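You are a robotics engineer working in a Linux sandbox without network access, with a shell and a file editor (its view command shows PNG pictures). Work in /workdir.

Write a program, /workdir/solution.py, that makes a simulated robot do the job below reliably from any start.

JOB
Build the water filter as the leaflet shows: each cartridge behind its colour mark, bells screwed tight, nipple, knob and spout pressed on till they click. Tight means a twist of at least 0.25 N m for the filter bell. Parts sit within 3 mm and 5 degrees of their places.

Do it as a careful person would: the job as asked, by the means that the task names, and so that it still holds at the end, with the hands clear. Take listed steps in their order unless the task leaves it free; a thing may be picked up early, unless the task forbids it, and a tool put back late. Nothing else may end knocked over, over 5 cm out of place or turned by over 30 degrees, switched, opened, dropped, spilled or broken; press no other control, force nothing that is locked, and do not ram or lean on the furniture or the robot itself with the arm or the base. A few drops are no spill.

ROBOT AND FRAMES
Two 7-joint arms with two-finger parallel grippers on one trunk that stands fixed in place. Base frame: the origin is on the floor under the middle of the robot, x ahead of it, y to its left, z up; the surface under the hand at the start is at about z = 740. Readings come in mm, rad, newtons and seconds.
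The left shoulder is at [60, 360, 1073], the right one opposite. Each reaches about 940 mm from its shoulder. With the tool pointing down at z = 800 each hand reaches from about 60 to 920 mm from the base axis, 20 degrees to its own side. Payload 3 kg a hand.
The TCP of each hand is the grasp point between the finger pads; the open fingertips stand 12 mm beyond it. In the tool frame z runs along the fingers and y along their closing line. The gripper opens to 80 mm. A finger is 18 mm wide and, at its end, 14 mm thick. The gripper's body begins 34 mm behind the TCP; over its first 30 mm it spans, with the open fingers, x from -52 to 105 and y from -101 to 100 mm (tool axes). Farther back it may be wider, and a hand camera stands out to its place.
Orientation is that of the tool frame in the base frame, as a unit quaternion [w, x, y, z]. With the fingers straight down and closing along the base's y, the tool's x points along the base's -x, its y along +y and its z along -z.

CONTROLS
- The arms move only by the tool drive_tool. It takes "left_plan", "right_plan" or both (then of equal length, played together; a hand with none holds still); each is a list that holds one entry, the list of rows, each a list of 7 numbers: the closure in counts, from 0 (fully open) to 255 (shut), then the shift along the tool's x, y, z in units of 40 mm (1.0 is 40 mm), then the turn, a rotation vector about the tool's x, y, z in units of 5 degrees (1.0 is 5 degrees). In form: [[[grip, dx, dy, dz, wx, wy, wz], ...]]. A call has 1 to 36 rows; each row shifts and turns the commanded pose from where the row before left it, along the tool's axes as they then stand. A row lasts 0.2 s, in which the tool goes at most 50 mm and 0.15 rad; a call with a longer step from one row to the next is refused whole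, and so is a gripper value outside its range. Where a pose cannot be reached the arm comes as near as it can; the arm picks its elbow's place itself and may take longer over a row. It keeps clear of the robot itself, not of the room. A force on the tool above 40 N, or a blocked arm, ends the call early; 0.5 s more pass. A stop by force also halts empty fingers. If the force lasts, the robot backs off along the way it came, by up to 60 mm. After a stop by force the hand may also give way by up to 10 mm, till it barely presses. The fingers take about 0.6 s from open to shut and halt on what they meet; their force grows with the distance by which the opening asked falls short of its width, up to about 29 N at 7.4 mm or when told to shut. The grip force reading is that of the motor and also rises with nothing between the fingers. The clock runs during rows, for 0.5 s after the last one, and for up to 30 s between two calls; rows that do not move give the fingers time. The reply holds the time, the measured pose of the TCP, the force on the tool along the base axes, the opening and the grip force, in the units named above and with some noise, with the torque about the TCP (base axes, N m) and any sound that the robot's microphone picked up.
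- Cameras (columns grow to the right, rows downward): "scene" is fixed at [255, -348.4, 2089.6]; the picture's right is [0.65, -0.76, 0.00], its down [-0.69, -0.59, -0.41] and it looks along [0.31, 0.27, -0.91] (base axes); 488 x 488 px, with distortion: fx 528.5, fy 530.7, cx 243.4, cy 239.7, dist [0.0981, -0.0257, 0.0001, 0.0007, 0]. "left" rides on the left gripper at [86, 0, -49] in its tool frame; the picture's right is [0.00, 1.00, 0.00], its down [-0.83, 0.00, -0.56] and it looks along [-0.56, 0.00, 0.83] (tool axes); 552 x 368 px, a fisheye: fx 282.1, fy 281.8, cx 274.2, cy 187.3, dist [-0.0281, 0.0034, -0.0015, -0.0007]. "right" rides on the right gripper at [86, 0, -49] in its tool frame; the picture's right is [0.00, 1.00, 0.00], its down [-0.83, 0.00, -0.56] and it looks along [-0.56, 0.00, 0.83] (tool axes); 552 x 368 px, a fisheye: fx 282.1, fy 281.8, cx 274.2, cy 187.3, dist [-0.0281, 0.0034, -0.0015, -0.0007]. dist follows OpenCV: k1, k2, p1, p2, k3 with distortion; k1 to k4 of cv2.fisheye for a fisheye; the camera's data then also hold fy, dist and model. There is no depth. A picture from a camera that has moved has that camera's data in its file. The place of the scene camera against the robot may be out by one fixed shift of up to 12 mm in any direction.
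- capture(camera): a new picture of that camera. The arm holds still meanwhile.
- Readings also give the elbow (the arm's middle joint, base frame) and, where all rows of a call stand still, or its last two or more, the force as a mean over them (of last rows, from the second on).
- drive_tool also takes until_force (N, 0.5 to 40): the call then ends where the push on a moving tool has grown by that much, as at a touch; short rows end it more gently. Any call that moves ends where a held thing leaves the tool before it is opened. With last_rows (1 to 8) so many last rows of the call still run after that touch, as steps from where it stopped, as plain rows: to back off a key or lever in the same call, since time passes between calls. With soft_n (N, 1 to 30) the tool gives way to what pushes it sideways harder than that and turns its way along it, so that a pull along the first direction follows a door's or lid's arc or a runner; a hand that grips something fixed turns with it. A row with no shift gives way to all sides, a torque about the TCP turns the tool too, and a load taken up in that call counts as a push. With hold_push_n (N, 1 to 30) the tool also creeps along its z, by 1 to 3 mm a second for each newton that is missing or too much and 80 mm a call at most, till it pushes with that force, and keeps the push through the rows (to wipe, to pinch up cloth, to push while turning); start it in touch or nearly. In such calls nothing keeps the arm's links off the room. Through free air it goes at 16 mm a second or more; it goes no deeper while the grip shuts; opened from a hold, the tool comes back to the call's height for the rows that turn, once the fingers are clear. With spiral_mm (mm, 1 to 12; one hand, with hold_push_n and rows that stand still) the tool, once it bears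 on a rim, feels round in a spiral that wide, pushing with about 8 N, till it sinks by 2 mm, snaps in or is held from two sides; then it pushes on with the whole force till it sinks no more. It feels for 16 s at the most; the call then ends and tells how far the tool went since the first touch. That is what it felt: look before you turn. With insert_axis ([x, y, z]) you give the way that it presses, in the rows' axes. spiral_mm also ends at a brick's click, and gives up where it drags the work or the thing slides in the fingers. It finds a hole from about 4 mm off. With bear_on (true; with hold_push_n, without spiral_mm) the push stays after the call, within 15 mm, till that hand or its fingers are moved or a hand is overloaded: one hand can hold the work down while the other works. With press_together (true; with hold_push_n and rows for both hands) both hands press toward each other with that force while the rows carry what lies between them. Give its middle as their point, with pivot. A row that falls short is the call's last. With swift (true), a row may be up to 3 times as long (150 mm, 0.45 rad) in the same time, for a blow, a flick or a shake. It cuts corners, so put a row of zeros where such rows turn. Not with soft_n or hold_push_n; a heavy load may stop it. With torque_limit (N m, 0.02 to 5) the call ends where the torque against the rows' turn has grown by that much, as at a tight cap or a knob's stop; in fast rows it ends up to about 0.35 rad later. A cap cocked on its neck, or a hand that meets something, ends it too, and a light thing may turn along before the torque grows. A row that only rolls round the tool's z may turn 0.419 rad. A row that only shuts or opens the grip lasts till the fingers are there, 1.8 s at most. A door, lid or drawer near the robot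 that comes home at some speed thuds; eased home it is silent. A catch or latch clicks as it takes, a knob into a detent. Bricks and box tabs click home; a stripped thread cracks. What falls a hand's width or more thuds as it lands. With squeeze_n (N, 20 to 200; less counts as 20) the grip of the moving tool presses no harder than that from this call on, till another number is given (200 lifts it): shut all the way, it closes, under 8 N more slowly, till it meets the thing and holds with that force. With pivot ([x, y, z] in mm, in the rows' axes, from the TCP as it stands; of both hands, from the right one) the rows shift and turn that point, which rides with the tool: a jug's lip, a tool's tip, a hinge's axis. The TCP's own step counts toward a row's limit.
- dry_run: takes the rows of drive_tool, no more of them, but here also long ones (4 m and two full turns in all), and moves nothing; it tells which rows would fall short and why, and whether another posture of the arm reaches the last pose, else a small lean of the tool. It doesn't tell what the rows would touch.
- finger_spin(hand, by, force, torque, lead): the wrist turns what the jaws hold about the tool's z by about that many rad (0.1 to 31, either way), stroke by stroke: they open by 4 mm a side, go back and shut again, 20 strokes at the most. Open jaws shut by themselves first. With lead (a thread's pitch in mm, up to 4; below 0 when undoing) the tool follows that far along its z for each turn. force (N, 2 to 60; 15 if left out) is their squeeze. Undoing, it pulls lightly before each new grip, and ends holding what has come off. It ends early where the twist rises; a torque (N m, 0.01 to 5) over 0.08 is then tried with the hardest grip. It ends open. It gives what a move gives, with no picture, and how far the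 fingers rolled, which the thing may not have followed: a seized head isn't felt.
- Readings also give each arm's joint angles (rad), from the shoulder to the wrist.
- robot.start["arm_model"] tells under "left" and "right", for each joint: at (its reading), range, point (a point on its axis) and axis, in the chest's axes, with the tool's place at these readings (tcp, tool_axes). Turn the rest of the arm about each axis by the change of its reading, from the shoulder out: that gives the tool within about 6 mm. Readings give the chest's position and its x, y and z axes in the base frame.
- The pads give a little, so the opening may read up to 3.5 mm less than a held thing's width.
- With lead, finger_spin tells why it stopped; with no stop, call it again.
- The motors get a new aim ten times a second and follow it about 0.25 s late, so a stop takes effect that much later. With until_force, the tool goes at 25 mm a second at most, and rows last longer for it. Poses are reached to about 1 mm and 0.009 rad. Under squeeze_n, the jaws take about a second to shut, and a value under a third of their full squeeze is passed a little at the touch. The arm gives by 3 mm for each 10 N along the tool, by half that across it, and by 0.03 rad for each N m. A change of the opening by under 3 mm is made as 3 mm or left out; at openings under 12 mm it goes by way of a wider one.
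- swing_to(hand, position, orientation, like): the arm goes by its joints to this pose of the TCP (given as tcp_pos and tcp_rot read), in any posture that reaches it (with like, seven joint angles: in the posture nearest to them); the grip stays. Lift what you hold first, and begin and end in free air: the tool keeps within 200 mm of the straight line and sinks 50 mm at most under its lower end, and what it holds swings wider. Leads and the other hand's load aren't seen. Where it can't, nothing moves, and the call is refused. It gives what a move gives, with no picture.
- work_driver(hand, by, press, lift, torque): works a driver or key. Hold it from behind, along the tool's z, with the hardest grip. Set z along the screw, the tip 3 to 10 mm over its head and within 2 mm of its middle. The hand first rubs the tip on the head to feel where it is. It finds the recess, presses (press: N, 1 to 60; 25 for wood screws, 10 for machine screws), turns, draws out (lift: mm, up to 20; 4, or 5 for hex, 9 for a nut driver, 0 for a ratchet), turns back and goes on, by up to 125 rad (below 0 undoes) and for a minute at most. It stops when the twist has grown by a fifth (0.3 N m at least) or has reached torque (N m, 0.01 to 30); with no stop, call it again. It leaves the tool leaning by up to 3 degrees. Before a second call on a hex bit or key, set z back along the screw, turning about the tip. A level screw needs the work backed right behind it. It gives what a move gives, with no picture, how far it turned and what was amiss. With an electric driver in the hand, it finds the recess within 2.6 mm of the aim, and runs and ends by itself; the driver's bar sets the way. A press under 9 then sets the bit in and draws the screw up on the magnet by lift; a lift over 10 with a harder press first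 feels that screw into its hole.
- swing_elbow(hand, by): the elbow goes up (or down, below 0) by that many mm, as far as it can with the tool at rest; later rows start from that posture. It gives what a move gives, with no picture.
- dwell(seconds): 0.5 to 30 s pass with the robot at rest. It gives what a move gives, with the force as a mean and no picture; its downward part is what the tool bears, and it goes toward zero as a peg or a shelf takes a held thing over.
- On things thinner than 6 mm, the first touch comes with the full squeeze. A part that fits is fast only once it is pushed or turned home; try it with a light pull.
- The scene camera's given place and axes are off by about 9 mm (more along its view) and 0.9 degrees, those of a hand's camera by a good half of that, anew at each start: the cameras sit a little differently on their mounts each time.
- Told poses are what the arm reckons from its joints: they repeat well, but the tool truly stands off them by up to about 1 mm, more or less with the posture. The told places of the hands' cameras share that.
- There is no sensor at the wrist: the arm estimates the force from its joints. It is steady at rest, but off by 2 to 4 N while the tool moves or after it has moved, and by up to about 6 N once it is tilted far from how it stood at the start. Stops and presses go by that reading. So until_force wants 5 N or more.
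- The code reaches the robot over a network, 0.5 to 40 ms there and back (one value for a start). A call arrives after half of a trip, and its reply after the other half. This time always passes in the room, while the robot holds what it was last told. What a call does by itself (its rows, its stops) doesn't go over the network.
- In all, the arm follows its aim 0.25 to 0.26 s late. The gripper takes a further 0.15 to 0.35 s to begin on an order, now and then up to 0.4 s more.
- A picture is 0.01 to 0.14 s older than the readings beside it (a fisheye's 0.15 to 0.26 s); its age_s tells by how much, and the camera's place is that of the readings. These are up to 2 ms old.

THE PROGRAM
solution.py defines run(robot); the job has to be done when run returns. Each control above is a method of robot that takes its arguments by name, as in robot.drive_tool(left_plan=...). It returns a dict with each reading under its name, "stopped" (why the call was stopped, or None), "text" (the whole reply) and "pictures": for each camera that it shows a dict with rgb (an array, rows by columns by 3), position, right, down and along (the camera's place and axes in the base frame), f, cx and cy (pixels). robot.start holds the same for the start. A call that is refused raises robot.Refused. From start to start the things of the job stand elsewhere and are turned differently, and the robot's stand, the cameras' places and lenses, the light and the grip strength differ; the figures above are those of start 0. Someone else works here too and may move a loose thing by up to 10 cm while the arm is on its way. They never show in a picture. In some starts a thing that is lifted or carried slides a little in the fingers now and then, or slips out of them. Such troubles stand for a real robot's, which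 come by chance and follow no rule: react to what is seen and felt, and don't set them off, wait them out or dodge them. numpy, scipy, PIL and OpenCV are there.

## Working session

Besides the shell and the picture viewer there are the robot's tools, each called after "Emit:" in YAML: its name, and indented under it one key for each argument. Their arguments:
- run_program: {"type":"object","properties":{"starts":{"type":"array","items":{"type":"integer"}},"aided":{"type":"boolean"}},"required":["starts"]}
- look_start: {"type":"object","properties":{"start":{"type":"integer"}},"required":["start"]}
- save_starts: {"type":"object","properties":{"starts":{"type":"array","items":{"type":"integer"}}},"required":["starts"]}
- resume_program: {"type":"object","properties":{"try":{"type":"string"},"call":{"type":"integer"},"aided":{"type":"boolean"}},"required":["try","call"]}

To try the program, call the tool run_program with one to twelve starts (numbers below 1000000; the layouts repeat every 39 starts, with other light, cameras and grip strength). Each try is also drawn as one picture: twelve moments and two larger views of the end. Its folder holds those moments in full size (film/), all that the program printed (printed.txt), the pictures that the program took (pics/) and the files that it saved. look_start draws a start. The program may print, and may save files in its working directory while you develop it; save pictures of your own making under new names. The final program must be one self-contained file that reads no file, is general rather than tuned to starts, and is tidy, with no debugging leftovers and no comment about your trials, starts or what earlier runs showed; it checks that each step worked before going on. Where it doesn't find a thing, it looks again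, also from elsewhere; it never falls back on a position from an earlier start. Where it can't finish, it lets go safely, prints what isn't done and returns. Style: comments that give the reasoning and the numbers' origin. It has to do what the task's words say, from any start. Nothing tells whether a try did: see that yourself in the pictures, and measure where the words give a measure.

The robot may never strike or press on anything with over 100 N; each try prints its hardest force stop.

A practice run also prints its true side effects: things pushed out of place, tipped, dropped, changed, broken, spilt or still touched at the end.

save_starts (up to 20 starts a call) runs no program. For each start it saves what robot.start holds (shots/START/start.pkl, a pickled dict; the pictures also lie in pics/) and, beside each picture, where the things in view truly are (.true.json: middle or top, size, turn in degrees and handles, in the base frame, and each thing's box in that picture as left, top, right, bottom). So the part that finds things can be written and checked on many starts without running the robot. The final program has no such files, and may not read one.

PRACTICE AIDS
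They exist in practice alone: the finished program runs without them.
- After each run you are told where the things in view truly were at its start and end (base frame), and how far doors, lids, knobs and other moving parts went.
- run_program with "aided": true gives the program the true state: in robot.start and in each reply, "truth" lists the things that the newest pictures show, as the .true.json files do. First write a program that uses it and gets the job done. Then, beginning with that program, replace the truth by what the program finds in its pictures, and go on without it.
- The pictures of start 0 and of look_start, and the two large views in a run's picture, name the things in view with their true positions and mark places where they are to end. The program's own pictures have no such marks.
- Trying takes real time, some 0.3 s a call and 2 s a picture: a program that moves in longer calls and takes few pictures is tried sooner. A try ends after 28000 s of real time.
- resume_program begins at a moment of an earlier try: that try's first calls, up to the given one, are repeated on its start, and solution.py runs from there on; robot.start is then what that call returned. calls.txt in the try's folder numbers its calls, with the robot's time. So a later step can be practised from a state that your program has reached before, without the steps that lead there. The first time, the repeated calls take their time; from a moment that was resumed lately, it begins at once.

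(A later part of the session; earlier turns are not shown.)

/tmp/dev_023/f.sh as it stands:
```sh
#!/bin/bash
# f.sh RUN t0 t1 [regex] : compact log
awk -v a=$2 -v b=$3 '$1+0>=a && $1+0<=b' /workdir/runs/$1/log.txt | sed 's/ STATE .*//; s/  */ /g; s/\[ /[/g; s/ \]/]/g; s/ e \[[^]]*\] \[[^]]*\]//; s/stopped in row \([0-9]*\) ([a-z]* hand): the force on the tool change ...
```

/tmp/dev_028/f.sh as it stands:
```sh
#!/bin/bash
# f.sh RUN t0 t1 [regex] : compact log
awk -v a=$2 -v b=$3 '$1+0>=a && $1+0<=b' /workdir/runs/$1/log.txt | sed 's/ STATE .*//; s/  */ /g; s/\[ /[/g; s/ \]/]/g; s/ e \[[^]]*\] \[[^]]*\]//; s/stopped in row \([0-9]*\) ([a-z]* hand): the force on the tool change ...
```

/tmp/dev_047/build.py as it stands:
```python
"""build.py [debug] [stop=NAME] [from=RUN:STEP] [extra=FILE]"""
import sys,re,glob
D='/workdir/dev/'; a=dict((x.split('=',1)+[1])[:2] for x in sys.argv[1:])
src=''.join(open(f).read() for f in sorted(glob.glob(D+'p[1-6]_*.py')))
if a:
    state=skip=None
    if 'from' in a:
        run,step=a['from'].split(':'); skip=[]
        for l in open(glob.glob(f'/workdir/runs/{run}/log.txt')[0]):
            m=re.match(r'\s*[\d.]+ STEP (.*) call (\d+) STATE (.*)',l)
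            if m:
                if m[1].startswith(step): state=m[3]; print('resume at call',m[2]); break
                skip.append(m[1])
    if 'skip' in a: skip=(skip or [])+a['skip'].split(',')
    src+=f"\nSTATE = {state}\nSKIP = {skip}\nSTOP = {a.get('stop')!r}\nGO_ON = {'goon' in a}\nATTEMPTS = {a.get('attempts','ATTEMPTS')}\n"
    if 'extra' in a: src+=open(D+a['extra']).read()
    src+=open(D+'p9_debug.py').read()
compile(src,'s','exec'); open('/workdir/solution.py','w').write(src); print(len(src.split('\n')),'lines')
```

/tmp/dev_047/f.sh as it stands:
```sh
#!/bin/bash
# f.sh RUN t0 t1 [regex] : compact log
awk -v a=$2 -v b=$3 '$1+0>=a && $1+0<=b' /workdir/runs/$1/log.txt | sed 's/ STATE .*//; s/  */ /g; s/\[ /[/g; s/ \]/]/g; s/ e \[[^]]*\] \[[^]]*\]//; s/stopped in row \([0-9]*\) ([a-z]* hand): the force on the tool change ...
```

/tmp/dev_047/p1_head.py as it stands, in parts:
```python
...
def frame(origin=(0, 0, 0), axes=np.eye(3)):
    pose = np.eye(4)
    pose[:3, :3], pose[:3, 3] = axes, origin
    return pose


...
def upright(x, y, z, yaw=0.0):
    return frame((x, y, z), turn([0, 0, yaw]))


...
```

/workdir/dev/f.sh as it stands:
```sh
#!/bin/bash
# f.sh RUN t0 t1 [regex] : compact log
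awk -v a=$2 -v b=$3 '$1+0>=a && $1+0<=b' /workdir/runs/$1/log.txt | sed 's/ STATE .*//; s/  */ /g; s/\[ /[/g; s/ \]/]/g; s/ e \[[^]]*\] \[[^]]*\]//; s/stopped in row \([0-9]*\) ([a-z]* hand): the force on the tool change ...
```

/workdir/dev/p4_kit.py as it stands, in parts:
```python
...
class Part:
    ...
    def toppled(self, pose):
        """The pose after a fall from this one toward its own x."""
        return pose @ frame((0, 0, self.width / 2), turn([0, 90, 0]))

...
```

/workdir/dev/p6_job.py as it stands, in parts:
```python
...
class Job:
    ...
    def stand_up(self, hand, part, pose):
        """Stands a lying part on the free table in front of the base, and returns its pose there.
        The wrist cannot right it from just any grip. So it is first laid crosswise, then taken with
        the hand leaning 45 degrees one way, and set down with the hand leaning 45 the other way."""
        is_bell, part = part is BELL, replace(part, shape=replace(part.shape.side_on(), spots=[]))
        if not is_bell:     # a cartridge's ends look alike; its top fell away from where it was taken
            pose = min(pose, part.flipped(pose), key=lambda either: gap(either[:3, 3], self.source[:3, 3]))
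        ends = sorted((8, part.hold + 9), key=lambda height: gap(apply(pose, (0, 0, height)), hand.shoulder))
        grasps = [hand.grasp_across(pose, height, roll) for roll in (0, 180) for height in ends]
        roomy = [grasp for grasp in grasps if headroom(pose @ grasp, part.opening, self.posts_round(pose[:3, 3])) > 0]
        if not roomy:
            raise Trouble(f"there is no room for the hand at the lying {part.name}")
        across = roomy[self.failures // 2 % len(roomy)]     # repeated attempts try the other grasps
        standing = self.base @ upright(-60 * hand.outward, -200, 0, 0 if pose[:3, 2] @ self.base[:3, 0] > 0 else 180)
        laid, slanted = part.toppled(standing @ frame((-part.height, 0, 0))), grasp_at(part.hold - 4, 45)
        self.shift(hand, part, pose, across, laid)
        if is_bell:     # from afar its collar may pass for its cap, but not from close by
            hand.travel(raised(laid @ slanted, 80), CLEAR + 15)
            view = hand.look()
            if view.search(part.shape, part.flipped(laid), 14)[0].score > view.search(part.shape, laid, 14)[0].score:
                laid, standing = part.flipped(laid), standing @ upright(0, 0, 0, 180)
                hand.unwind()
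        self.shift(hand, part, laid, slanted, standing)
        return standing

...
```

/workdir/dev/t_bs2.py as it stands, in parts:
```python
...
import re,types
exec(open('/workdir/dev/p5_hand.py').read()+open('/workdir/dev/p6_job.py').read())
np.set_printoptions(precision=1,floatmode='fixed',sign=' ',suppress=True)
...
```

Emit:
run_program:
  starts: [1088,1089,1091,1092,1094,1095,1096]
  aided: true

```text
start 1088: the program ran to its end; ended at 638 s after 247 calls; force stops 0; side effects: none; picture: runs/049_start1088/film.png
truly, at the start (base frame, mm): filter base middle [710.0, 30.0, 769.0], turned -90.0 degrees; seal ring middle [642.0, 439.0, 754.0], turned -98.0 degrees; sediment cartridge middle [817.0, 327.0, 792.0], turned -98.0 degrees; seal ring middle [630.0, 352.0, 754.0], turned -98.0 degrees; carbon cartridge middle [805.0, 240.0, 792.0], turned -98.0 degrees; seal ring middle [619.0, 265.0, 754.0], turned -98.0 degrees; ceramic cartridge middle [829.0, 414.0, 792.0], turned -98.0 degrees; filter bell middle [809.0, -216.0, 804.0], turned -96.0 degrees; filter bell middle [799.0, -303.0, 804.0], turned -96.0 degrees; filter bell middle [790.0, -391.0, 804.0], turned -96.0 degrees; hose nipple middle [718.0, 270.0, 770.0], turned -98.0 degrees; swan spout middle [639.0, -338.0, 817.0], turned -6.0 degrees; tap knob middle [633.0, -215.0, 755.0], turned -96.0 degrees; aluminium tray middle [728.0, 339.0, 749.0], turned -98.0 degrees; baking tray middle [715.0, -294.0, 749.0], turned -96.0 degrees
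truly, at the end (base frame, mm): filter base middle [710.0, 30.0, 769.0], turned -90.0 degrees; seal ring middle [642.0, 439.0, 754.0], turned -98.0 degrees; sediment cartridge middle [817.0, 327.0, 792.0], turned -98.0 degrees; seal ring middle [630.0, 352.0, 754.0], turned -98.0 degrees; carbon cartridge middle [805.0, 240.0, 792.0], turned -98.0 degrees; seal ring middle [619.0, 265.0, 754.0], turned -98.0 degrees; ceramic cartridge middle [829.0, 414.0, 792.0], turned -98.0 degrees; filter bell middle [734.0, 116.0, 845.0], turned -72.0 degrees; filter bell middle [510.0, 44.0, 769.0], turned 180.0 degrees; filter bell middle [734.0, 30.0, 845.0], turned -59.0 degrees; hose nipple middle [718.0, 270.0, 770.0], turned -98.0 degrees; swan spout middle [640.0, -338.0, 817.0], turned -6.0 degrees; tap knob middle [633.0, -215.0, 755.0], turned -96.0 degrees; aluminium tray middle [728.0, 339.0, 749.0], turned -98.0 degrees; baking tray middle [715.0, -294.0, 749.0], turned -96.0 degrees
72 setting on bell 1: toppled on purpose
208 setting on bell 3: no bell is in view
285 setting on bell 3: the right hand fell short of its goal
399 setting on bell 3: the right hand fell short of its goal
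496 setting on bell 3: the right hand fell short of its goal
553 setting on bell 3: no bell is in view
622 setting on bell 3: no bell is in view
622 Not done: setting on bell 3, screwing bell 3 tight, nipple, knob, spout
end 638 s, 247 calls

start 1089: the program ran to its end; ended at 349 s after 155 calls; force stops 0; side effects: none; picture: runs/049_start1089/film.png
truly, at the start (base frame, mm): filter base middle [664.0, -25.0, 769.0], turned -86.0 degrees; seal ring middle [612.0, 390.0, 754.0], turned -102.0 degrees; sediment cartridge middle [778.0, 265.0, 792.0], turned -102.0 degrees; seal ring middle [594.0, 304.0, 754.0], turned -102.0 degrees; carbon cartridge middle [760.0, 179.0, 792.0], turned -102.0 degrees; seal ring middle [576.0, 218.0, 754.0], turned -102.0 degrees; ceramic cartridge middle [796.0, 351.0, 792.0], turned -102.0 degrees; filter bell middle [769.0, -243.0, 804.0], turned -92.0 degrees; filter bell middle [766.0, -331.0, 804.0], turned -92.0 degrees; filter bell middle [763.0, -419.0, 804.0], turned -92.0 degrees; hose nipple middle [675.0, 216.0, 770.0], turned -102.0 degrees; swan spout middle [609.0, -378.0, 817.0], turned -2.0 degrees; tap knob middle [593.0, -256.0, 755.0], turned -92.0 degrees; baking tray middle [681.0, -329.0, 749.0], turned -92.0 degrees; aluminium tray middle [690.0, 284.0, 749.0], turned -102.0 degrees
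truly, at the end (base frame, mm): filter base middle [664.0, -24.0, 769.0], turned -86.0 degrees; seal ring middle [612.0, 390.0, 754.0], turned -102.0 degrees; sediment cartridge middle [778.0, 265.0, 792.0], turned -102.0 degrees; seal ring middle [594.0, 304.0, 754.0], turned -102.0 degrees; carbon cartridge middle [760.0, 179.0, 792.0], turned -102.0 degrees; seal ring middle [576.0, 218.0, 754.0], turned -102.0 degrees; ceramic cartridge middle [796.0, 351.0, 792.0], turned -102.0 degrees; filter bell middle [688.0, -22.0, 845.0], turned -63.0 degrees; filter bell middle [682.0, 64.0, 845.0], turned -84.0 degrees; filter bell middle [695.0, -108.0, 845.0], turned 39.0 degrees; hose nipple middle [675.0, 216.0, 770.0], turned -102.0 degrees; swan spout middle [609.0, -378.0, 817.0], turned -2.0 degrees; tap knob middle [593.0, -256.0, 755.0], turned -92.0 degrees; filter leaflet middle [956.0, -34.0, 873.0], turned -90.0 degrees; baking tray middle [681.0, -329.0, 749.0], turned -92.0 degrees; aluminium tray middle [690.0, 284.0, 749.0], turned -102.0 degrees
74 setting on bell 1: the right hand fell short of its goal
225 setting on bell 3: no bell is in view
end 349 s, 155 calls

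start 1091: the program ran to its end; ended at 309 s after 156 calls; force stops 0; side effects: none; picture: runs/049_start1091/film.png
truly, at the start (base frame, mm): filter base middle [666.0, -125.0, 769.0], turned -94.0 degrees; seal ring middle [611.0, 297.0, 754.0], turned -97.0 degrees; sediment cartridge middle [787.0, 186.0, 792.0], turned -97.0 degrees; seal ring middle [601.0, 209.0, 754.0], turned -97.0 degrees; carbon cartridge middle [776.0, 99.0, 792.0], turned -97.0 degrees; seal ring middle [590.0, 122.0, 754.0], turned -97.0 degrees; ceramic cartridge middle [798.0, 274.0, 792.0], turned -97.0 degrees; filter bell middle [775.0, -337.0, 804.0], turned -90.0 degrees; filter bell middle [775.0, -425.0, 804.0], turned -90.0 degrees; filter bell middle [775.0, -513.0, 804.0], turned -90.0 degrees; hose nipple middle [689.0, 128.0, 770.0], turned -97.0 degrees; swan spout middle [620.0, -477.0, 817.0], turned 0.0 degrees; tap knob middle [600.0, -355.0, 755.0], turned -90.0 degrees; aluminium tray middle [698.0, 197.0, 749.0], turned -97.0 degrees; baking tray middle [690.0, -425.0, 749.0], turned -90.0 degrees
truly, at the end (base frame, mm): filter base middle [665.0, -125.0, 769.0], turned -94.0 degrees; seal ring middle [611.0, 297.0, 754.0], turned -97.0 degrees; sediment cartridge middle [787.0, 186.0, 792.0], turned -97.0 degrees; seal ring middle [601.0, 209.0, 754.0], turned -97.0 degrees; carbon cartridge middle [776.0, 99.0, 792.0], turned -97.0 degrees; seal ring middle [590.0, 122.0, 754.0], turned -97.0 degrees; ceramic cartridge middle [798.0, 274.0, 792.0], turned -97.0 degrees; filter bell middle [696.0, -41.0, 845.0], turned -66.0 degrees; filter bell middle [683.0, -213.0, 845.0], turned -167.0 degrees; filter bell middle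 [689.0, -127.0, 845.0], turned -50.0 degrees; hose nipple middle [689.0, 128.0, 770.0], turned -97.0 degrees; swan spout middle [620.0, -477.0, 817.0], turned 0.0 degrees; tap knob middle [600.0, -355.0, 755.0], turned -90.0 degrees; baking tray middle [690.0, -425.0, 749.0], turned -90.0 degrees; filter leaflet middle [956.0, -134.0, 873.0], turned -90.0 degrees; aluminium tray middle [698.0, 197.0, 749.0], turned -97.0 degrees
69 setting on bell 1: toppled on purpose
191 setting on bell 3: no bell is in view
end 309 s, 156 calls

start 1092: the program ran to its end; ended at 319 s after 158 calls; force stops 0; side effects: none; picture: runs/049_start1092/film.png
truly, at the start (base frame, mm): filter base middle [667.0, -27.0, 769.0], turned -89.0 degrees; seal ring middle [598.0, 386.0, 754.0], turned -96.0 degrees; sediment cartridge middle [776.0, 279.0, 792.0], turned -96.0 degrees; seal ring middle [589.0, 299.0, 754.0], turned -96.0 degrees; carbon cartridge middle [766.0, 192.0, 792.0], turned -96.0 degrees; seal ring middle [579.0, 211.0, 754.0], turned -96.0 degrees; ceramic cartridge middle [785.0, 367.0, 792.0], turned -96.0 degrees; filter bell middle [750.0, -240.0, 804.0], turned -88.0 degrees; filter bell middle [754.0, -328.0, 804.0], turned -88.0 degrees; filter bell middle [757.0, -416.0, 804.0], turned -88.0 degrees; hose nipple middle [679.0, 219.0, 770.0], turned -96.0 degrees; swan spout middle [601.0, -386.0, 817.0], turned 2.0 degrees; tap knob middle [576.0, -265.0, 755.0], turned -88.0 degrees; baking tray middle [669.0, -332.0, 749.0], turned -88.0 degrees; aluminium tray middle [686.0, 289.0, 749.0], turned -96.0 degrees; filter leaflet middle [956.0, -34.0, 873.0], turned -90.0 degrees
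truly, at the end (base frame, mm): filter base middle [667.0, -27.0, 769.0], turned -89.0 degrees; seal ring middle [598.0, 386.0, 754.0], turned -96.0 degrees; sediment cartridge middle [776.0, 279.0, 792.0], turned -96.0 degrees; seal ring middle [589.0, 299.0, 754.0], turned -96.0 degrees; carbon cartridge middle [766.0, 192.0, 792.0], turned -96.0 degrees; seal ring middle [579.0, 211.0, 754.0], turned -96.0 degrees; ceramic cartridge middle [785.0, 367.0, 792.0], turned -96.0 degrees; filter bell middle [691.0, -26.0, 845.0], turned -60.0 degrees; filter bell middle [692.0, -112.0, 845.0], turned 40.0 degrees; filter bell middle [690.0, 60.0, 845.0], turned -129.0 degrees; hose nipple middle [679.0, 219.0, 770.0], turned -96.0 degrees; swan spout middle [601.0, -386.0, 817.0], turned 2.0 degrees; tap knob middle [576.0, -265.0, 755.0], turned -88.0 degrees; filter leaflet middle [956.0, -34.0, 873.0], turned -90.0 degrees; baking tray middle [669.0, -332.0, 749.0], turned -88.0 degrees; aluminium tray middle [686.0, 289.0, 749.0], turned -96.0 degrees
69 setting on bell 1: the right hand fell short of its goal
74 setting on bell 1: the right hand fell short of its goal
201 setting on bell 3: no bell is in view
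end 319 s, 158 calls

start 1094: the program ran to its end; ended at 586 s after 245 calls; force stops 0; side effects: none; picture: runs/049_start1094/film.png
truly, at the start (base frame, mm): filter base middle [671.0, 21.0, 769.0], turned -89.0 degrees; seal ring middle [607.0, 451.0, 754.0], turned -100.0 degrees; sediment cartridge middle [777.0, 333.0, 792.0], turned -100.0 degrees; seal ring middle [592.0, 364.0, 754.0], turned -100.0 degrees; carbon cartridge middle [762.0, 246.0, 792.0], turned -100.0 degrees; seal ring middle [577.0, 277.0, 754.0], turned -100.0 degrees; ceramic cartridge middle [792.0, 419.0, 792.0], turned -100.0 degrees; filter bell middle [752.0, -200.0, 804.0], turned -92.0 degrees; filter bell middle [748.0, -288.0, 804.0], turned -92.0 degrees; filter bell middle [745.0, -375.0, 804.0], turned -92.0 degrees; hose nipple middle [677.0, 279.0, 770.0], turned -100.0 degrees; swan spout middle [591.0, -333.0, 817.0], turned -2.0 degrees; tap knob middle [576.0, -211.0, 755.0], turned -92.0 degrees; baking tray middle [663.0, -284.0, 749.0], turned -92.0 degrees; aluminium tray middle [688.0, 348.0, 749.0], turned -100.0 degrees
truly, at the end (base frame, mm): filter base middle [671.0, 21.0, 769.0], turned -89.0 degrees; seal ring middle [607.0, 451.0, 754.0], turned -100.0 degrees; sediment cartridge middle [777.0, 333.0, 792.0], turned -100.0 degrees; seal ring middle [592.0, 364.0, 754.0], turned -100.0 degrees; carbon cartridge middle [762.0, 246.0, 792.0], turned -100.0 degrees; seal ring middle [577.0, 277.0, 754.0], turned -100.0 degrees; ceramic cartridge middle [792.0, 419.0, 792.0], turned -100.0 degrees; filter bell middle [695.0, 22.0, 845.0], turned -69.0 degrees; filter bell middle [465.0, 29.0, 769.0], turned 1.0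 degrees; filter bell middle [693.0, 108.0, 845.0], turned -55.0 degrees; hose nipple middle [677.0, 279.0, 770.0], turned -100.0 degrees; swan spout middle [591.0, -333.0, 817.0], turned -2.0 degrees; tap knob middle [576.0, -211.0, 755.0], turned -92.0 degrees; aluminium tray middle [688.0, 348.0, 749.0], turned -100.0 degrees; baking tray middle [663.0, -284.0, 749.0], turned -92.0 degrees
67 setting on bell 1: the right hand fell short of its goal
202 setting on bell 3: no bell is in view
272 setting on bell 3: the right hand fell short of its goal
362 setting on bell 3: the right hand fell short of its goal
457 setting on bell 3: the right hand fell short of its goal
512 setting on bell 3: no bell is in view
582 setting on bell 3: the right hand fell short of its goal
582 Not done: setting on bell 3, screwing bell 3 tight, nipple, knob, spout
end 586 s, 245 calls

start 1095: the program ran to its end; ended at 321 s after 156 calls; force stops 0; side effects: none; picture: runs/049_start1095/film.png
truly, at the start (base frame, mm): filter base middle [660.0, -20.0, 769.0], turned -90.0 degrees; seal ring middle [612.0, 390.0, 754.0], turned -102.0 degrees; sediment cartridge middle [778.0, 265.0, 792.0], turned -102.0 degrees; seal ring middle [594.0, 304.0, 754.0], turned -102.0 degrees; carbon cartridge middle [760.0, 179.0, 792.0], turned -102.0 degrees; seal ring middle [576.0, 218.0, 754.0], turned -102.0 degrees; ceramic cartridge middle [796.0, 351.0, 792.0], turned -102.0 degrees; filter bell middle [762.0, -267.0, 804.0], turned -93.0 degrees; filter bell middle [758.0, -355.0, 804.0], turned -93.0 degrees; filter bell middle [753.0, -443.0, 804.0], turned -93.0 degrees; hose nipple middle [675.0, 215.0, 770.0], turned -102.0 degrees; swan spout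 middle [600.0, -399.0, 817.0], turned -3.0 degrees; tap knob middle [586.0, -277.0, 755.0], turned -93.0 degrees; aluminium tray middle [690.0, 284.0, 749.0], turned -102.0 degrees; baking tray middle [673.0, -351.0, 749.0], turned -93.0 degrees
truly, at the end (base frame, mm): filter base middle [660.0, -20.0, 769.0], turned -90.0 degrees; seal ring middle [612.0, 390.0, 754.0], turned -102.0 degrees; sediment cartridge middle [778.0, 265.0, 792.0], turned -102.0 degrees; seal ring middle [594.0, 304.0, 754.0], turned -102.0 degrees; carbon cartridge middle [760.0, 179.0, 792.0], turned -102.0 degrees; seal ring middle [576.0, 218.0, 754.0], turned -102.0 degrees; ceramic cartridge middle [796.0, 351.0, 792.0], turned -102.0 degrees; filter bell middle [684.0, -20.0, 845.0], turned -67.0 degrees; filter bell middle [684.0, 66.0, 845.0], turned -83.0 degrees; filter bell middle [684.0, -106.0, 845.0], turned -157.0 degrees; hose nipple middle [675.0, 215.0, 770.0], turned -102.0 degrees; swan spout middle [600.0, -399.0, 817.0], turned -3.0 degrees; tap knob middle [586.0, -277.0, 755.0], turned -93.0 degrees; filter leaflet middle [956.0, -34.0, 873.0], turned -90.0 degrees; baking tray middle [673.0, -351.0, 749.0], turned -93.0 degrees; aluminium tray middle [690.0, 284.0, 749.0], turned -102.0 degrees
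69 setting on bell 1: toppled on purpose
200 setting on bell 3: no bell is in view
end 321 s, 156 calls

start 1096: the program ran to its end; ended at 326 s after 156 calls; force stops 0; side effects: none; picture: runs/049_start1096/film.png
truly, at the start (base frame, mm): filter base middle [726.0, -24.0, 769.0], turned -92.0 degrees; seal ring middle [662.0, 391.0, 754.0], turned -102.0 degrees; sediment cartridge middle [828.0, 265.0, 792.0], turned -102.0 degrees; seal ring middle [644.0, 304.0, 754.0], turned -102.0 degrees; carbon cartridge middle [810.0, 179.0, 792.0], turned -102.0 degrees; seal ring middle [626.0, 218.0, 754.0], turned -102.0 degrees; ceramic cartridge middle [846.0, 351.0, 792.0], turned -102.0 degrees; filter bell middle [819.0, -260.0, 804.0], turned -91.0 degrees; filter bell middle [816.0, -348.0, 804.0], turned -91.0 degrees; filter bell middle [814.0, -436.0, 804.0], turned -91.0 degrees; hose nipple middle [725.0, 216.0, 770.0], turned -102.0 degrees; swan spout middle [660.0, -396.0, 817.0], turned -1.0 degrees; tap knob middle [643.0, -273.0, 755.0], turned -91.0 degrees; baking tray middle [731.0, -346.0, 749.0], turned -91.0 degrees; aluminium tray middle [740.0, 284.0, 749.0], turned -102.0 degrees
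truly, at the end (base frame, mm): filter base middle [727.0, -24.0, 769.0], turned -92.0 degrees; seal ring middle [662.0, 391.0, 754.0], turned -102.0 degrees; sediment cartridge middle [828.0, 265.0, 792.0], turned -102.0 degrees; seal ring middle [644.0, 304.0, 754.0], turned -102.0 degrees; carbon cartridge middle [810.0, 179.0, 792.0], turned -102.0 degrees; seal ring middle [626.0, 218.0, 754.0], turned -102.0 degrees; ceramic cartridge middle [846.0, 351.0, 792.0], turned -102.0 degrees; filter bell middle [753.0, 61.0, 845.0], turned -68.0 degrees; filter bell middle [748.0, -110.0, 845.0], turned 163.0 degrees; filter bell middle [750.0, -24.0, 845.0], turned -50.0 degrees; hose nipple middle [725.0, 216.0, 770.0], turned -102.0 degrees; swan spout middle [660.0, -396.0, 817.0], turned -1.0 degrees; tap knob middle [643.0, -273.0, 755.0], turned -91.0 degrees; filter leaflet middle [1006.0, -34.0, 873.0], turned -90.0 degrees; baking tray middle [731.0, -346.0, 749.0], turned -91.0 degrees; aluminium tray middle [740.0, 284.0, 749.0], turned -102.0 degrees
71 setting on bell 1: toppled on purpose
205 setting on bell 3: no bell is in view
end 326 s, 156 calls
```

```bash
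cd /workdir; grep -c "FORCED" runs/049*/log.txt; W=150 dev/f.sh 049_start1088 225 290; echo; W=150 dev/f.sh 049_start1094 215 275; echo; W=150 dev/f.sh 049_start1096 215 300
```

```text
runs/049_start1088/log.txt:3
runs/049_start1089/log.txt:1
runs/049_start1091/log.txt:1
runs/049_start1092/log.txt:1
runs/049_start1094/log.txt:4
runs/049_start1095/log.txt:1
runs/049_start1096/log.txt:0
 241.7 #109 r [540.3 -209.3 1059.8] hd0 tl0 F [-0.28, -0.75, -0.69] o 71.9 g 0.1 
 244.7 #110 r [763.6 -344.8 857.5] hd-28 tl0 F [-0.72, -0.66, -1.5] o 71.9 g 0.2 
 244.7 fit bell v111 sc 0.57 [679.91 -299.07 774.6] lean [50.36 -27.3] yaw 152.0 vs exp [-0.52 0.62 -0.27] [0. -0. 0.] | err [8.64 -2.66 0.03] tilt 90
 246.0 #112 r [773.5 -350.6 842.4] hd-29 tl0 F [-0.78, 0.11, -0.63] o 71.9 g 0.0 
 249.6 #113 r [774.3 -349.3 777.7] hd-28 tl0 F [0.08, -0.01, 0.04] o 71.9 g 0.1 
 249.6 fit bell v114 sc 0.55 [679.31 -300.97 774.14] lean [50.36 -27.3] yaw 152.0 vs exp [0.46 -0.05 -0.03] [0. 0. -0.] | err [8.05 -4.55 -0.43] tilt 
 251.3 #115 r [774.3 -349.3 777.9] hd-28 tl0 F [0.56, 0.23, -1.37] o 56.4 g 35.7 
 257.9 #116 r [509.8 -15.1 804.4] hd-89 tl2 F [-0.46, 0.31, -1.76] o 56.4 g 36.2 
 260.8 #117 r [510.6 -14.9 776.1] hd-90 tl1 F [-0.9, -2.3, -1.9] o 56.4 g 36.2 ["TOUCH row 12
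 261.9 #118 r [510.7 -14.8 776.1] hd-90 tl1 F [-0.83, -2.3, -1.24] o 72.6 g 0.1 
 263.3 #119 r [510.7 -15. 801.3] hd-90 tl1 F [-0.08, -0.97, -2.3] o 72.6 g 0.0 
 265.2 #120 r [510.5 -14.7 989.9] hd-90 tl1 F [-0.52, -2.58, -0.76] o 72.6 g 0.0 
 268.6 #121 r [479.9 -380.2 1060.] hd0 tl0 F [-0.4, 0.3, -0.6] o 72.6 g 0.0 
 272.8 #122 r [511.7 -16.5 851.1] hd-90 tl45 F [0.7, 0.44, -2.89] o 72.6 g 0.1 
 274.6 #124 r [511.8 -17.6 990.2] hd-90 tl45 F [0.11, 0.11, -2.16] o 72.6 g 0.1 
 277.1 #125 r [479.3 -379.9 1059.5] hd-0 tl0 F [-0.6, 1.5, -1.8] o 72.6 g 0.1 
 277.9 #126 r [479.5 -379.6 1059.5] hd-0 tl0 F [-0.64, 1.62, -1.78] o 72.6 g 0.0 
 281.2 #127 r [508.4 64. 944.6] hd87 tl44 F [-1.5, -2.2, -0.4] o 72.6 g 0.1 ['right hand out of reach, approached as far as the arm can: row 13 (row 1
 282.5 #128 r [508.6 63.8 990.1] hd87 tl44 F [-1.79, -0.52, -0.73] o 72.6 g 0.1 
 285.4 #129 r [480.4 -379.9 1059.6] hd0 tl0 F [0.4, 0.0, 1.0] o 72.6 g 0.1 
 285.4 PRINT setting on bell 3: the right hand fell short of its goal
 286.6 #130 r [480.4 -379.9 1059.5] hd-0 tl0 F [-0.13, 0.25, -0.02] o 79.5 g 0.1 
 288.6 #131 r [681.6 -290.4 1059.6] hd-0 tl1 F [-1.22, 0.44, -0.21] o 79.5 g 0.2 

 215.0 #106 r [507.2 -219. 1060.4] hd-0 tl0 F [0.23, 1.95, -0.68] o 80.1 g 0.1 
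 215.0 fit bell v107 sc 0.65 [853.49 -278.05 779.12] lean [-57.02 -3.39] yaw 3.8 vs exp [-0.93 0.18 0.48] [0.16 -0.46 0.] | err [-5.22 0.4 -2.68] tilt
 215.0 fit bell v107 sc 0.74 [736.61 -284.76 772.98] lean [57.09 3.34] yaw 1.6 vs exp [0.13 -0.23 0.4] [-0.13 -0.06 0.] | err [-2.6 0.74 -0.32] tilt 8
 215.0 fit bell v107 sc 0.33 [748.88 -306.24 764.1] lean [54.68 16.21] yaw 22.0 vs exp [-2.03 0.61 -0.49] [1.48 1.41 0.] | err [7.14 -7.27 -7.11] tilt
 215.0 FORCED FLIP
 231.5 #108 r [506.9 -219. 1060.4] hd-0 tl0 F [0.63, 2.04, -0.58] o 72.1 g 0.0 
 234.4 #109 r [751.6 -282.6 860.5] hd3 tl0 F [-0.66, 0.85, 0.86] o 72.1 g 0.0 
 234.4 fit bell v110 sc 0.61 [856.05 -278.48 780.06] lean [-57.09 -3.34] yaw 1.6 vs exp [0.43 -0.21 0.06] [0. -0. -0.] | err [-2.73 0.03 -0.64] tilt 8
 235.6 #111 r [749.3 -284.5 844.6] hd3 tl0 F [-1.12, -0.19, 0.27] o 72.1 g 0.1 
 239.3 #112 r [749.6 -284.9 778.9] hd3 tl0 F [0.62, -0.36, 0.82] o 72.1 g 0.0 
 239.3 fit bell v113 sc 0.44 [856.75 -278.34 780.29] lean [-57.09 -3.34] yaw 1.6 vs exp [-0.25 -0.15 0.18] [0. -0. 0.] | err [-2.04 0.17 -0.4] tilt 86
 240.5 #114 r [749.6 -285.3 778.9] hd3 tl0 F [0.43, -0.37, 1.07] o 56.3 g 41.6 
 246.4 #115 r [471.7 -27.5 803.1] hd91 tl4 F [0.15, 0.4, 0.08] o 56.3 g 40.5 
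 249.3 #116 r [470.8 -27.7 774.1] hd91 tl4 F [2.8, -0.1, 1.1] o 56.3 g 40.7 ["TOUCH row 12
 250.5 #117 r [470.8 -27.8 774.1] hd91 tl3 F [2.84, -0.12, 1.11] o 72.4 g 0.0 
 251.8 #118 r [471.2 -28. 798.8] hd91 tl4 F [1.2, 0.91, 1.76] o 72.4 g 0.0 
 253.7 #119 r [470.9 -27.4 990.1] hd92 tl4 F [-0.28, -0.17, 1.44] o 72.4 g 0.1 
 255.5 #120 r [479.2 -380.6 1059.8] hd-0 tl0 F [-0.7, -1.3, -0.1] o 72.4 g 0.1 
 259.6 #121 r [469.1 -29.6 851.6] hd-88 tl45 F [-0.54, 1.47, 3.36] o 72.4 g 0.0 
 261.5 #123 r [469.5 -29.5 990.1] hd-88 tl45 F [-2.33, 0.36, 3.53] o 72.4 g 0.0 
 263.9 #124 r [479.6 -380.3 1059.9] hd-0 tl0 F [-0.5, -0.1, 1.7] o 72.4 g 0.0 
 264.7 #125 r [479.8 -380. 1059.8] hd-0 tl0 F [-0.44, -0.21, 1.62] o 72.4 g 0.1 
 267.8 #126 r [468.1 60.2 940.2] hd90 tl45 F [-0.7, -1.5, 0.9] o 72.4 g 0.0 ['right hand out of reach, approached as far as the arm can: row 13 (row 1
 269.1 #127 r [467.1 59.8 990.7] hd90 tl45 F [0.95, -0.82, -0.86] o 72.4 g 0.0 
 271.6 #128 r [479.4 -381. 1060.] hd-0 tl0 F [0.8, 1.0, 1.1] o 72.4 g 0.0 
 271.6 PRINT setting on bell 3: the right hand fell short of its goal
 272.7 #129 r [480.2 -379.9 1060.2] hd-0 tl0 F [0.82, 0.56, 1.12] o 80.1 g 0.0 
 274.6 #130 r [647.1 -297.6 1060.1] hd-0 tl0 F [1.19, 1.07, 0.88] o 80.1 g 0.2 

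 216.5 #104 r [689.2 -344.7 1059.6] hd-0 tl0 F [-1.59, -0.17, -0.35] o 80.0 g 0.1 
 218.2 #105 r [578.3 -424.7 1060.1] hd-0 tl0 F [-1.01, -0.85, -1.31] o 80.0 g 0.0 
 220.0 #107 r [548.9 -263.7 1059.8] hd0 tl0 F [-1.46, 0.22, -1.1] o 80.0 g 0.0 
 220.0 fit bell v108 sc 0.64 [708.74 -348.5 775.15] lean [56.66 -8.09] yaw 172.3 vs exp [-1.04 0.36 -1.18] [0.78 1.47 0.] | err [6.07 0.03 -0.7] tilt 
 220.0 fit bell v108 sc 0.59 [821.7 -364.48 770.56] lean [-56.76 7.75] yaw 174.8 vs exp [1.06 0.35 -1.53] [-0.01 0.46 0.] | err [0.27 0.64 -1.08] tilt
 220.0 fit bell v108 sc 0.22 [711.54 -375.27 782.86] lean [56.03 7.63] yaw -166.7 vs exp [3.32 2. 1.17] [2.16 -0.62 0.] | err [8.21 -10.28 0.13] tilt 
 237.6 #109 r [548.9 -263.8 1059.8] hd0 tl0 F [-1.87, -1.43, -0.47] o 72.2 g 0.0 
 240.1 #110 r [716. -349.7 860.7] hd-8 tl0 F [-0.42, -0.32, -1.34] o 72.2 g 0.0 
 240.1 fit bell v111 sc 0.64 [710.97 -350.32 775.49] lean [56.66 -8.09] yaw 172.3 vs exp [-0.34 0.38 -0.04] [-0. -0. -0.] | err [8.3 -1.79 -0.37] tilt
 241.4 #112 r [719.4 -351.3 846.3] hd-8 tl0 F [-0.65, -0.27, -1.27] o 72.2 g 0.0 
 245.1 #113 r [719.2 -351.9 781.] hd-8 tl0 F [-1.07, -1.32, -0.15] o 72.2 g 0.0 
 245.1 fit bell v114 sc 0.47 [709.15 -349.86 775.28] lean [56.66 -8.09] yaw 172.3 vs exp [0.2 -0.44 0.03] [-0. -0. 0.] | err [6.48 -1.33 -0.57] tilt 9
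 246.8 #115 r [718.9 -351.8 780.7] hd-8 tl0 F [-0.11, -0.92, -0.56] o 57.3 g 32.2 
 253.7 #116 r [526.4 32.5 802.1] hd-91 tl3 F [-0.82, -0.7, -1.46] o 57.3 g 31.8 
 256.5 #117 r [527.1 34.1 777.2] hd-91 tl3 F [-2.1, -0.6, -0.2] o 57.3 g 32.3 ["TOUCH row 11
 257.6 #118 r [527.5 33.2 777.1] hd-91 tl3 F [-0.98, -1.23, 0.21] o 72.2 g 0.1 
 258.9 #119 r [527.1 33.6 801.5] hd-91 tl3 F [-1.26, 0.36, -1.26] o 72.2 g 0.0 
 260.9 #120 r [526.4 33. 990.7] hd-91 tl3 F [-1.17, -0.35, -1.36] o 72.2 g 0.1 
 264.5 #121 r [480. -380.2 1059.6] hd-0 tl0 F [-0.5, -1.0, -1.2] o 72.2 g 0.0 
 268.7 #122 r [525.2 -68.1 849.6] hd-91 tl45 F [-0.44, 0.57, -1.89] o 72.2 g 0.2 
 270.5 #124 r [524.6 -68.5 990.1] hd-91 tl45 F [-1.15, 0.11, -1.67] o 72.2 g 0.1 
 272.9 #125 r [480. -380.2 1059.9] hd0 tl0 F [0.0, 0.9, -1.3] o 72.2 g 0.2 
 273.6 #126 r [479.8 -380. 1059.7] hd0 tl0 F [-0.43, 0.98, -0.23] o 72.2 g 0.0 
 277.8 #127 r [528. 28.5 852.2] hd89 tl45 F [-0.24, -1.47, -0.58] o 72.2 g 0.2 
 277.8 fit bell v128 sc 0.65 [526.17 -70.54 769.7] lean [1.03 57.29] yaw -125.7 vs exp [-0.95 0.31 0.16] [-0. -0. 0.] | err [0.25 -0.55 0.7] tilt 90 y
 279.0 #129 r [528.2 38. 836.7] hd89 tl45 F [0.63, -1.37, 0.02] o 72.2 g 0.0 
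 282.5 #130 r [528. 38.2 772.5] hd89 tl45 F [-0.72, 0.19, 0.17] o 72.2 g 0.0 
 282.5 fit bell v131 sc 0.66 [526.43 -70.72 769.3] lean [1.03 57.29] yaw -131.7 vs exp [0.4 -0.26 -0.17] [0. -0. -0.] | err [0.51 -0.73 0.3] tilt 90 y
 284.2 #132 r [528.2 38.2 772.6] hd89 tl45 F [-0.71, -0.76, 0.76] o 57.3 g 32.0 
 289.9 #133 r [525.5 -83.3 879.3] hd89 tl45 F [-0.97, 0.59, -2.21] o 57.3 g 32.0 
 293.1 #134 r [525.6 -83.5 848.4] hd89 tl45 F [-1.8, 0.2, -1.6] o 57.3 g 31.8 ["TOUCH row 13
 294.0 #135 r [525.6 -83.5 848.3] hd89 tl45 F [-1.79, 0.41, -1.6] o 72.5 g 0.0 
 295.3 #136 r [525.1 -83. 873.4] hd89 tl45 F [-1.59, 0.91, -1.16] o 72.5 g 0.0 
 296.9 #137 r [525.3 -83.7 989.8] hd89 tl45 F [-1.33, 0.92, -1.51] o 72.5 g 0.0 
```

```bash
cd /workdir; python3 - <<'E'
p='/workdir/dev/p6_job.py'; s=open(p).read()
s=s.replace("standing = self.base @ upright(-60 * hand.outward, -200, 0,","standing = self.base @ upright(-100 * hand.outward, -200, 0,")
s=s.replace("part.toppled(standing @ frame((-part.height, 0, 0)))","part.toppled(standing @ frame((-part.height / 2, 0, 0)))")
open(p,'w').write(s)
E
python3 dev/build.py debug extra=x_flip.py "skip=seal,cartridge,screwing,finding the base with the left" "stop=nipple"
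```

```text
1344 lines
```

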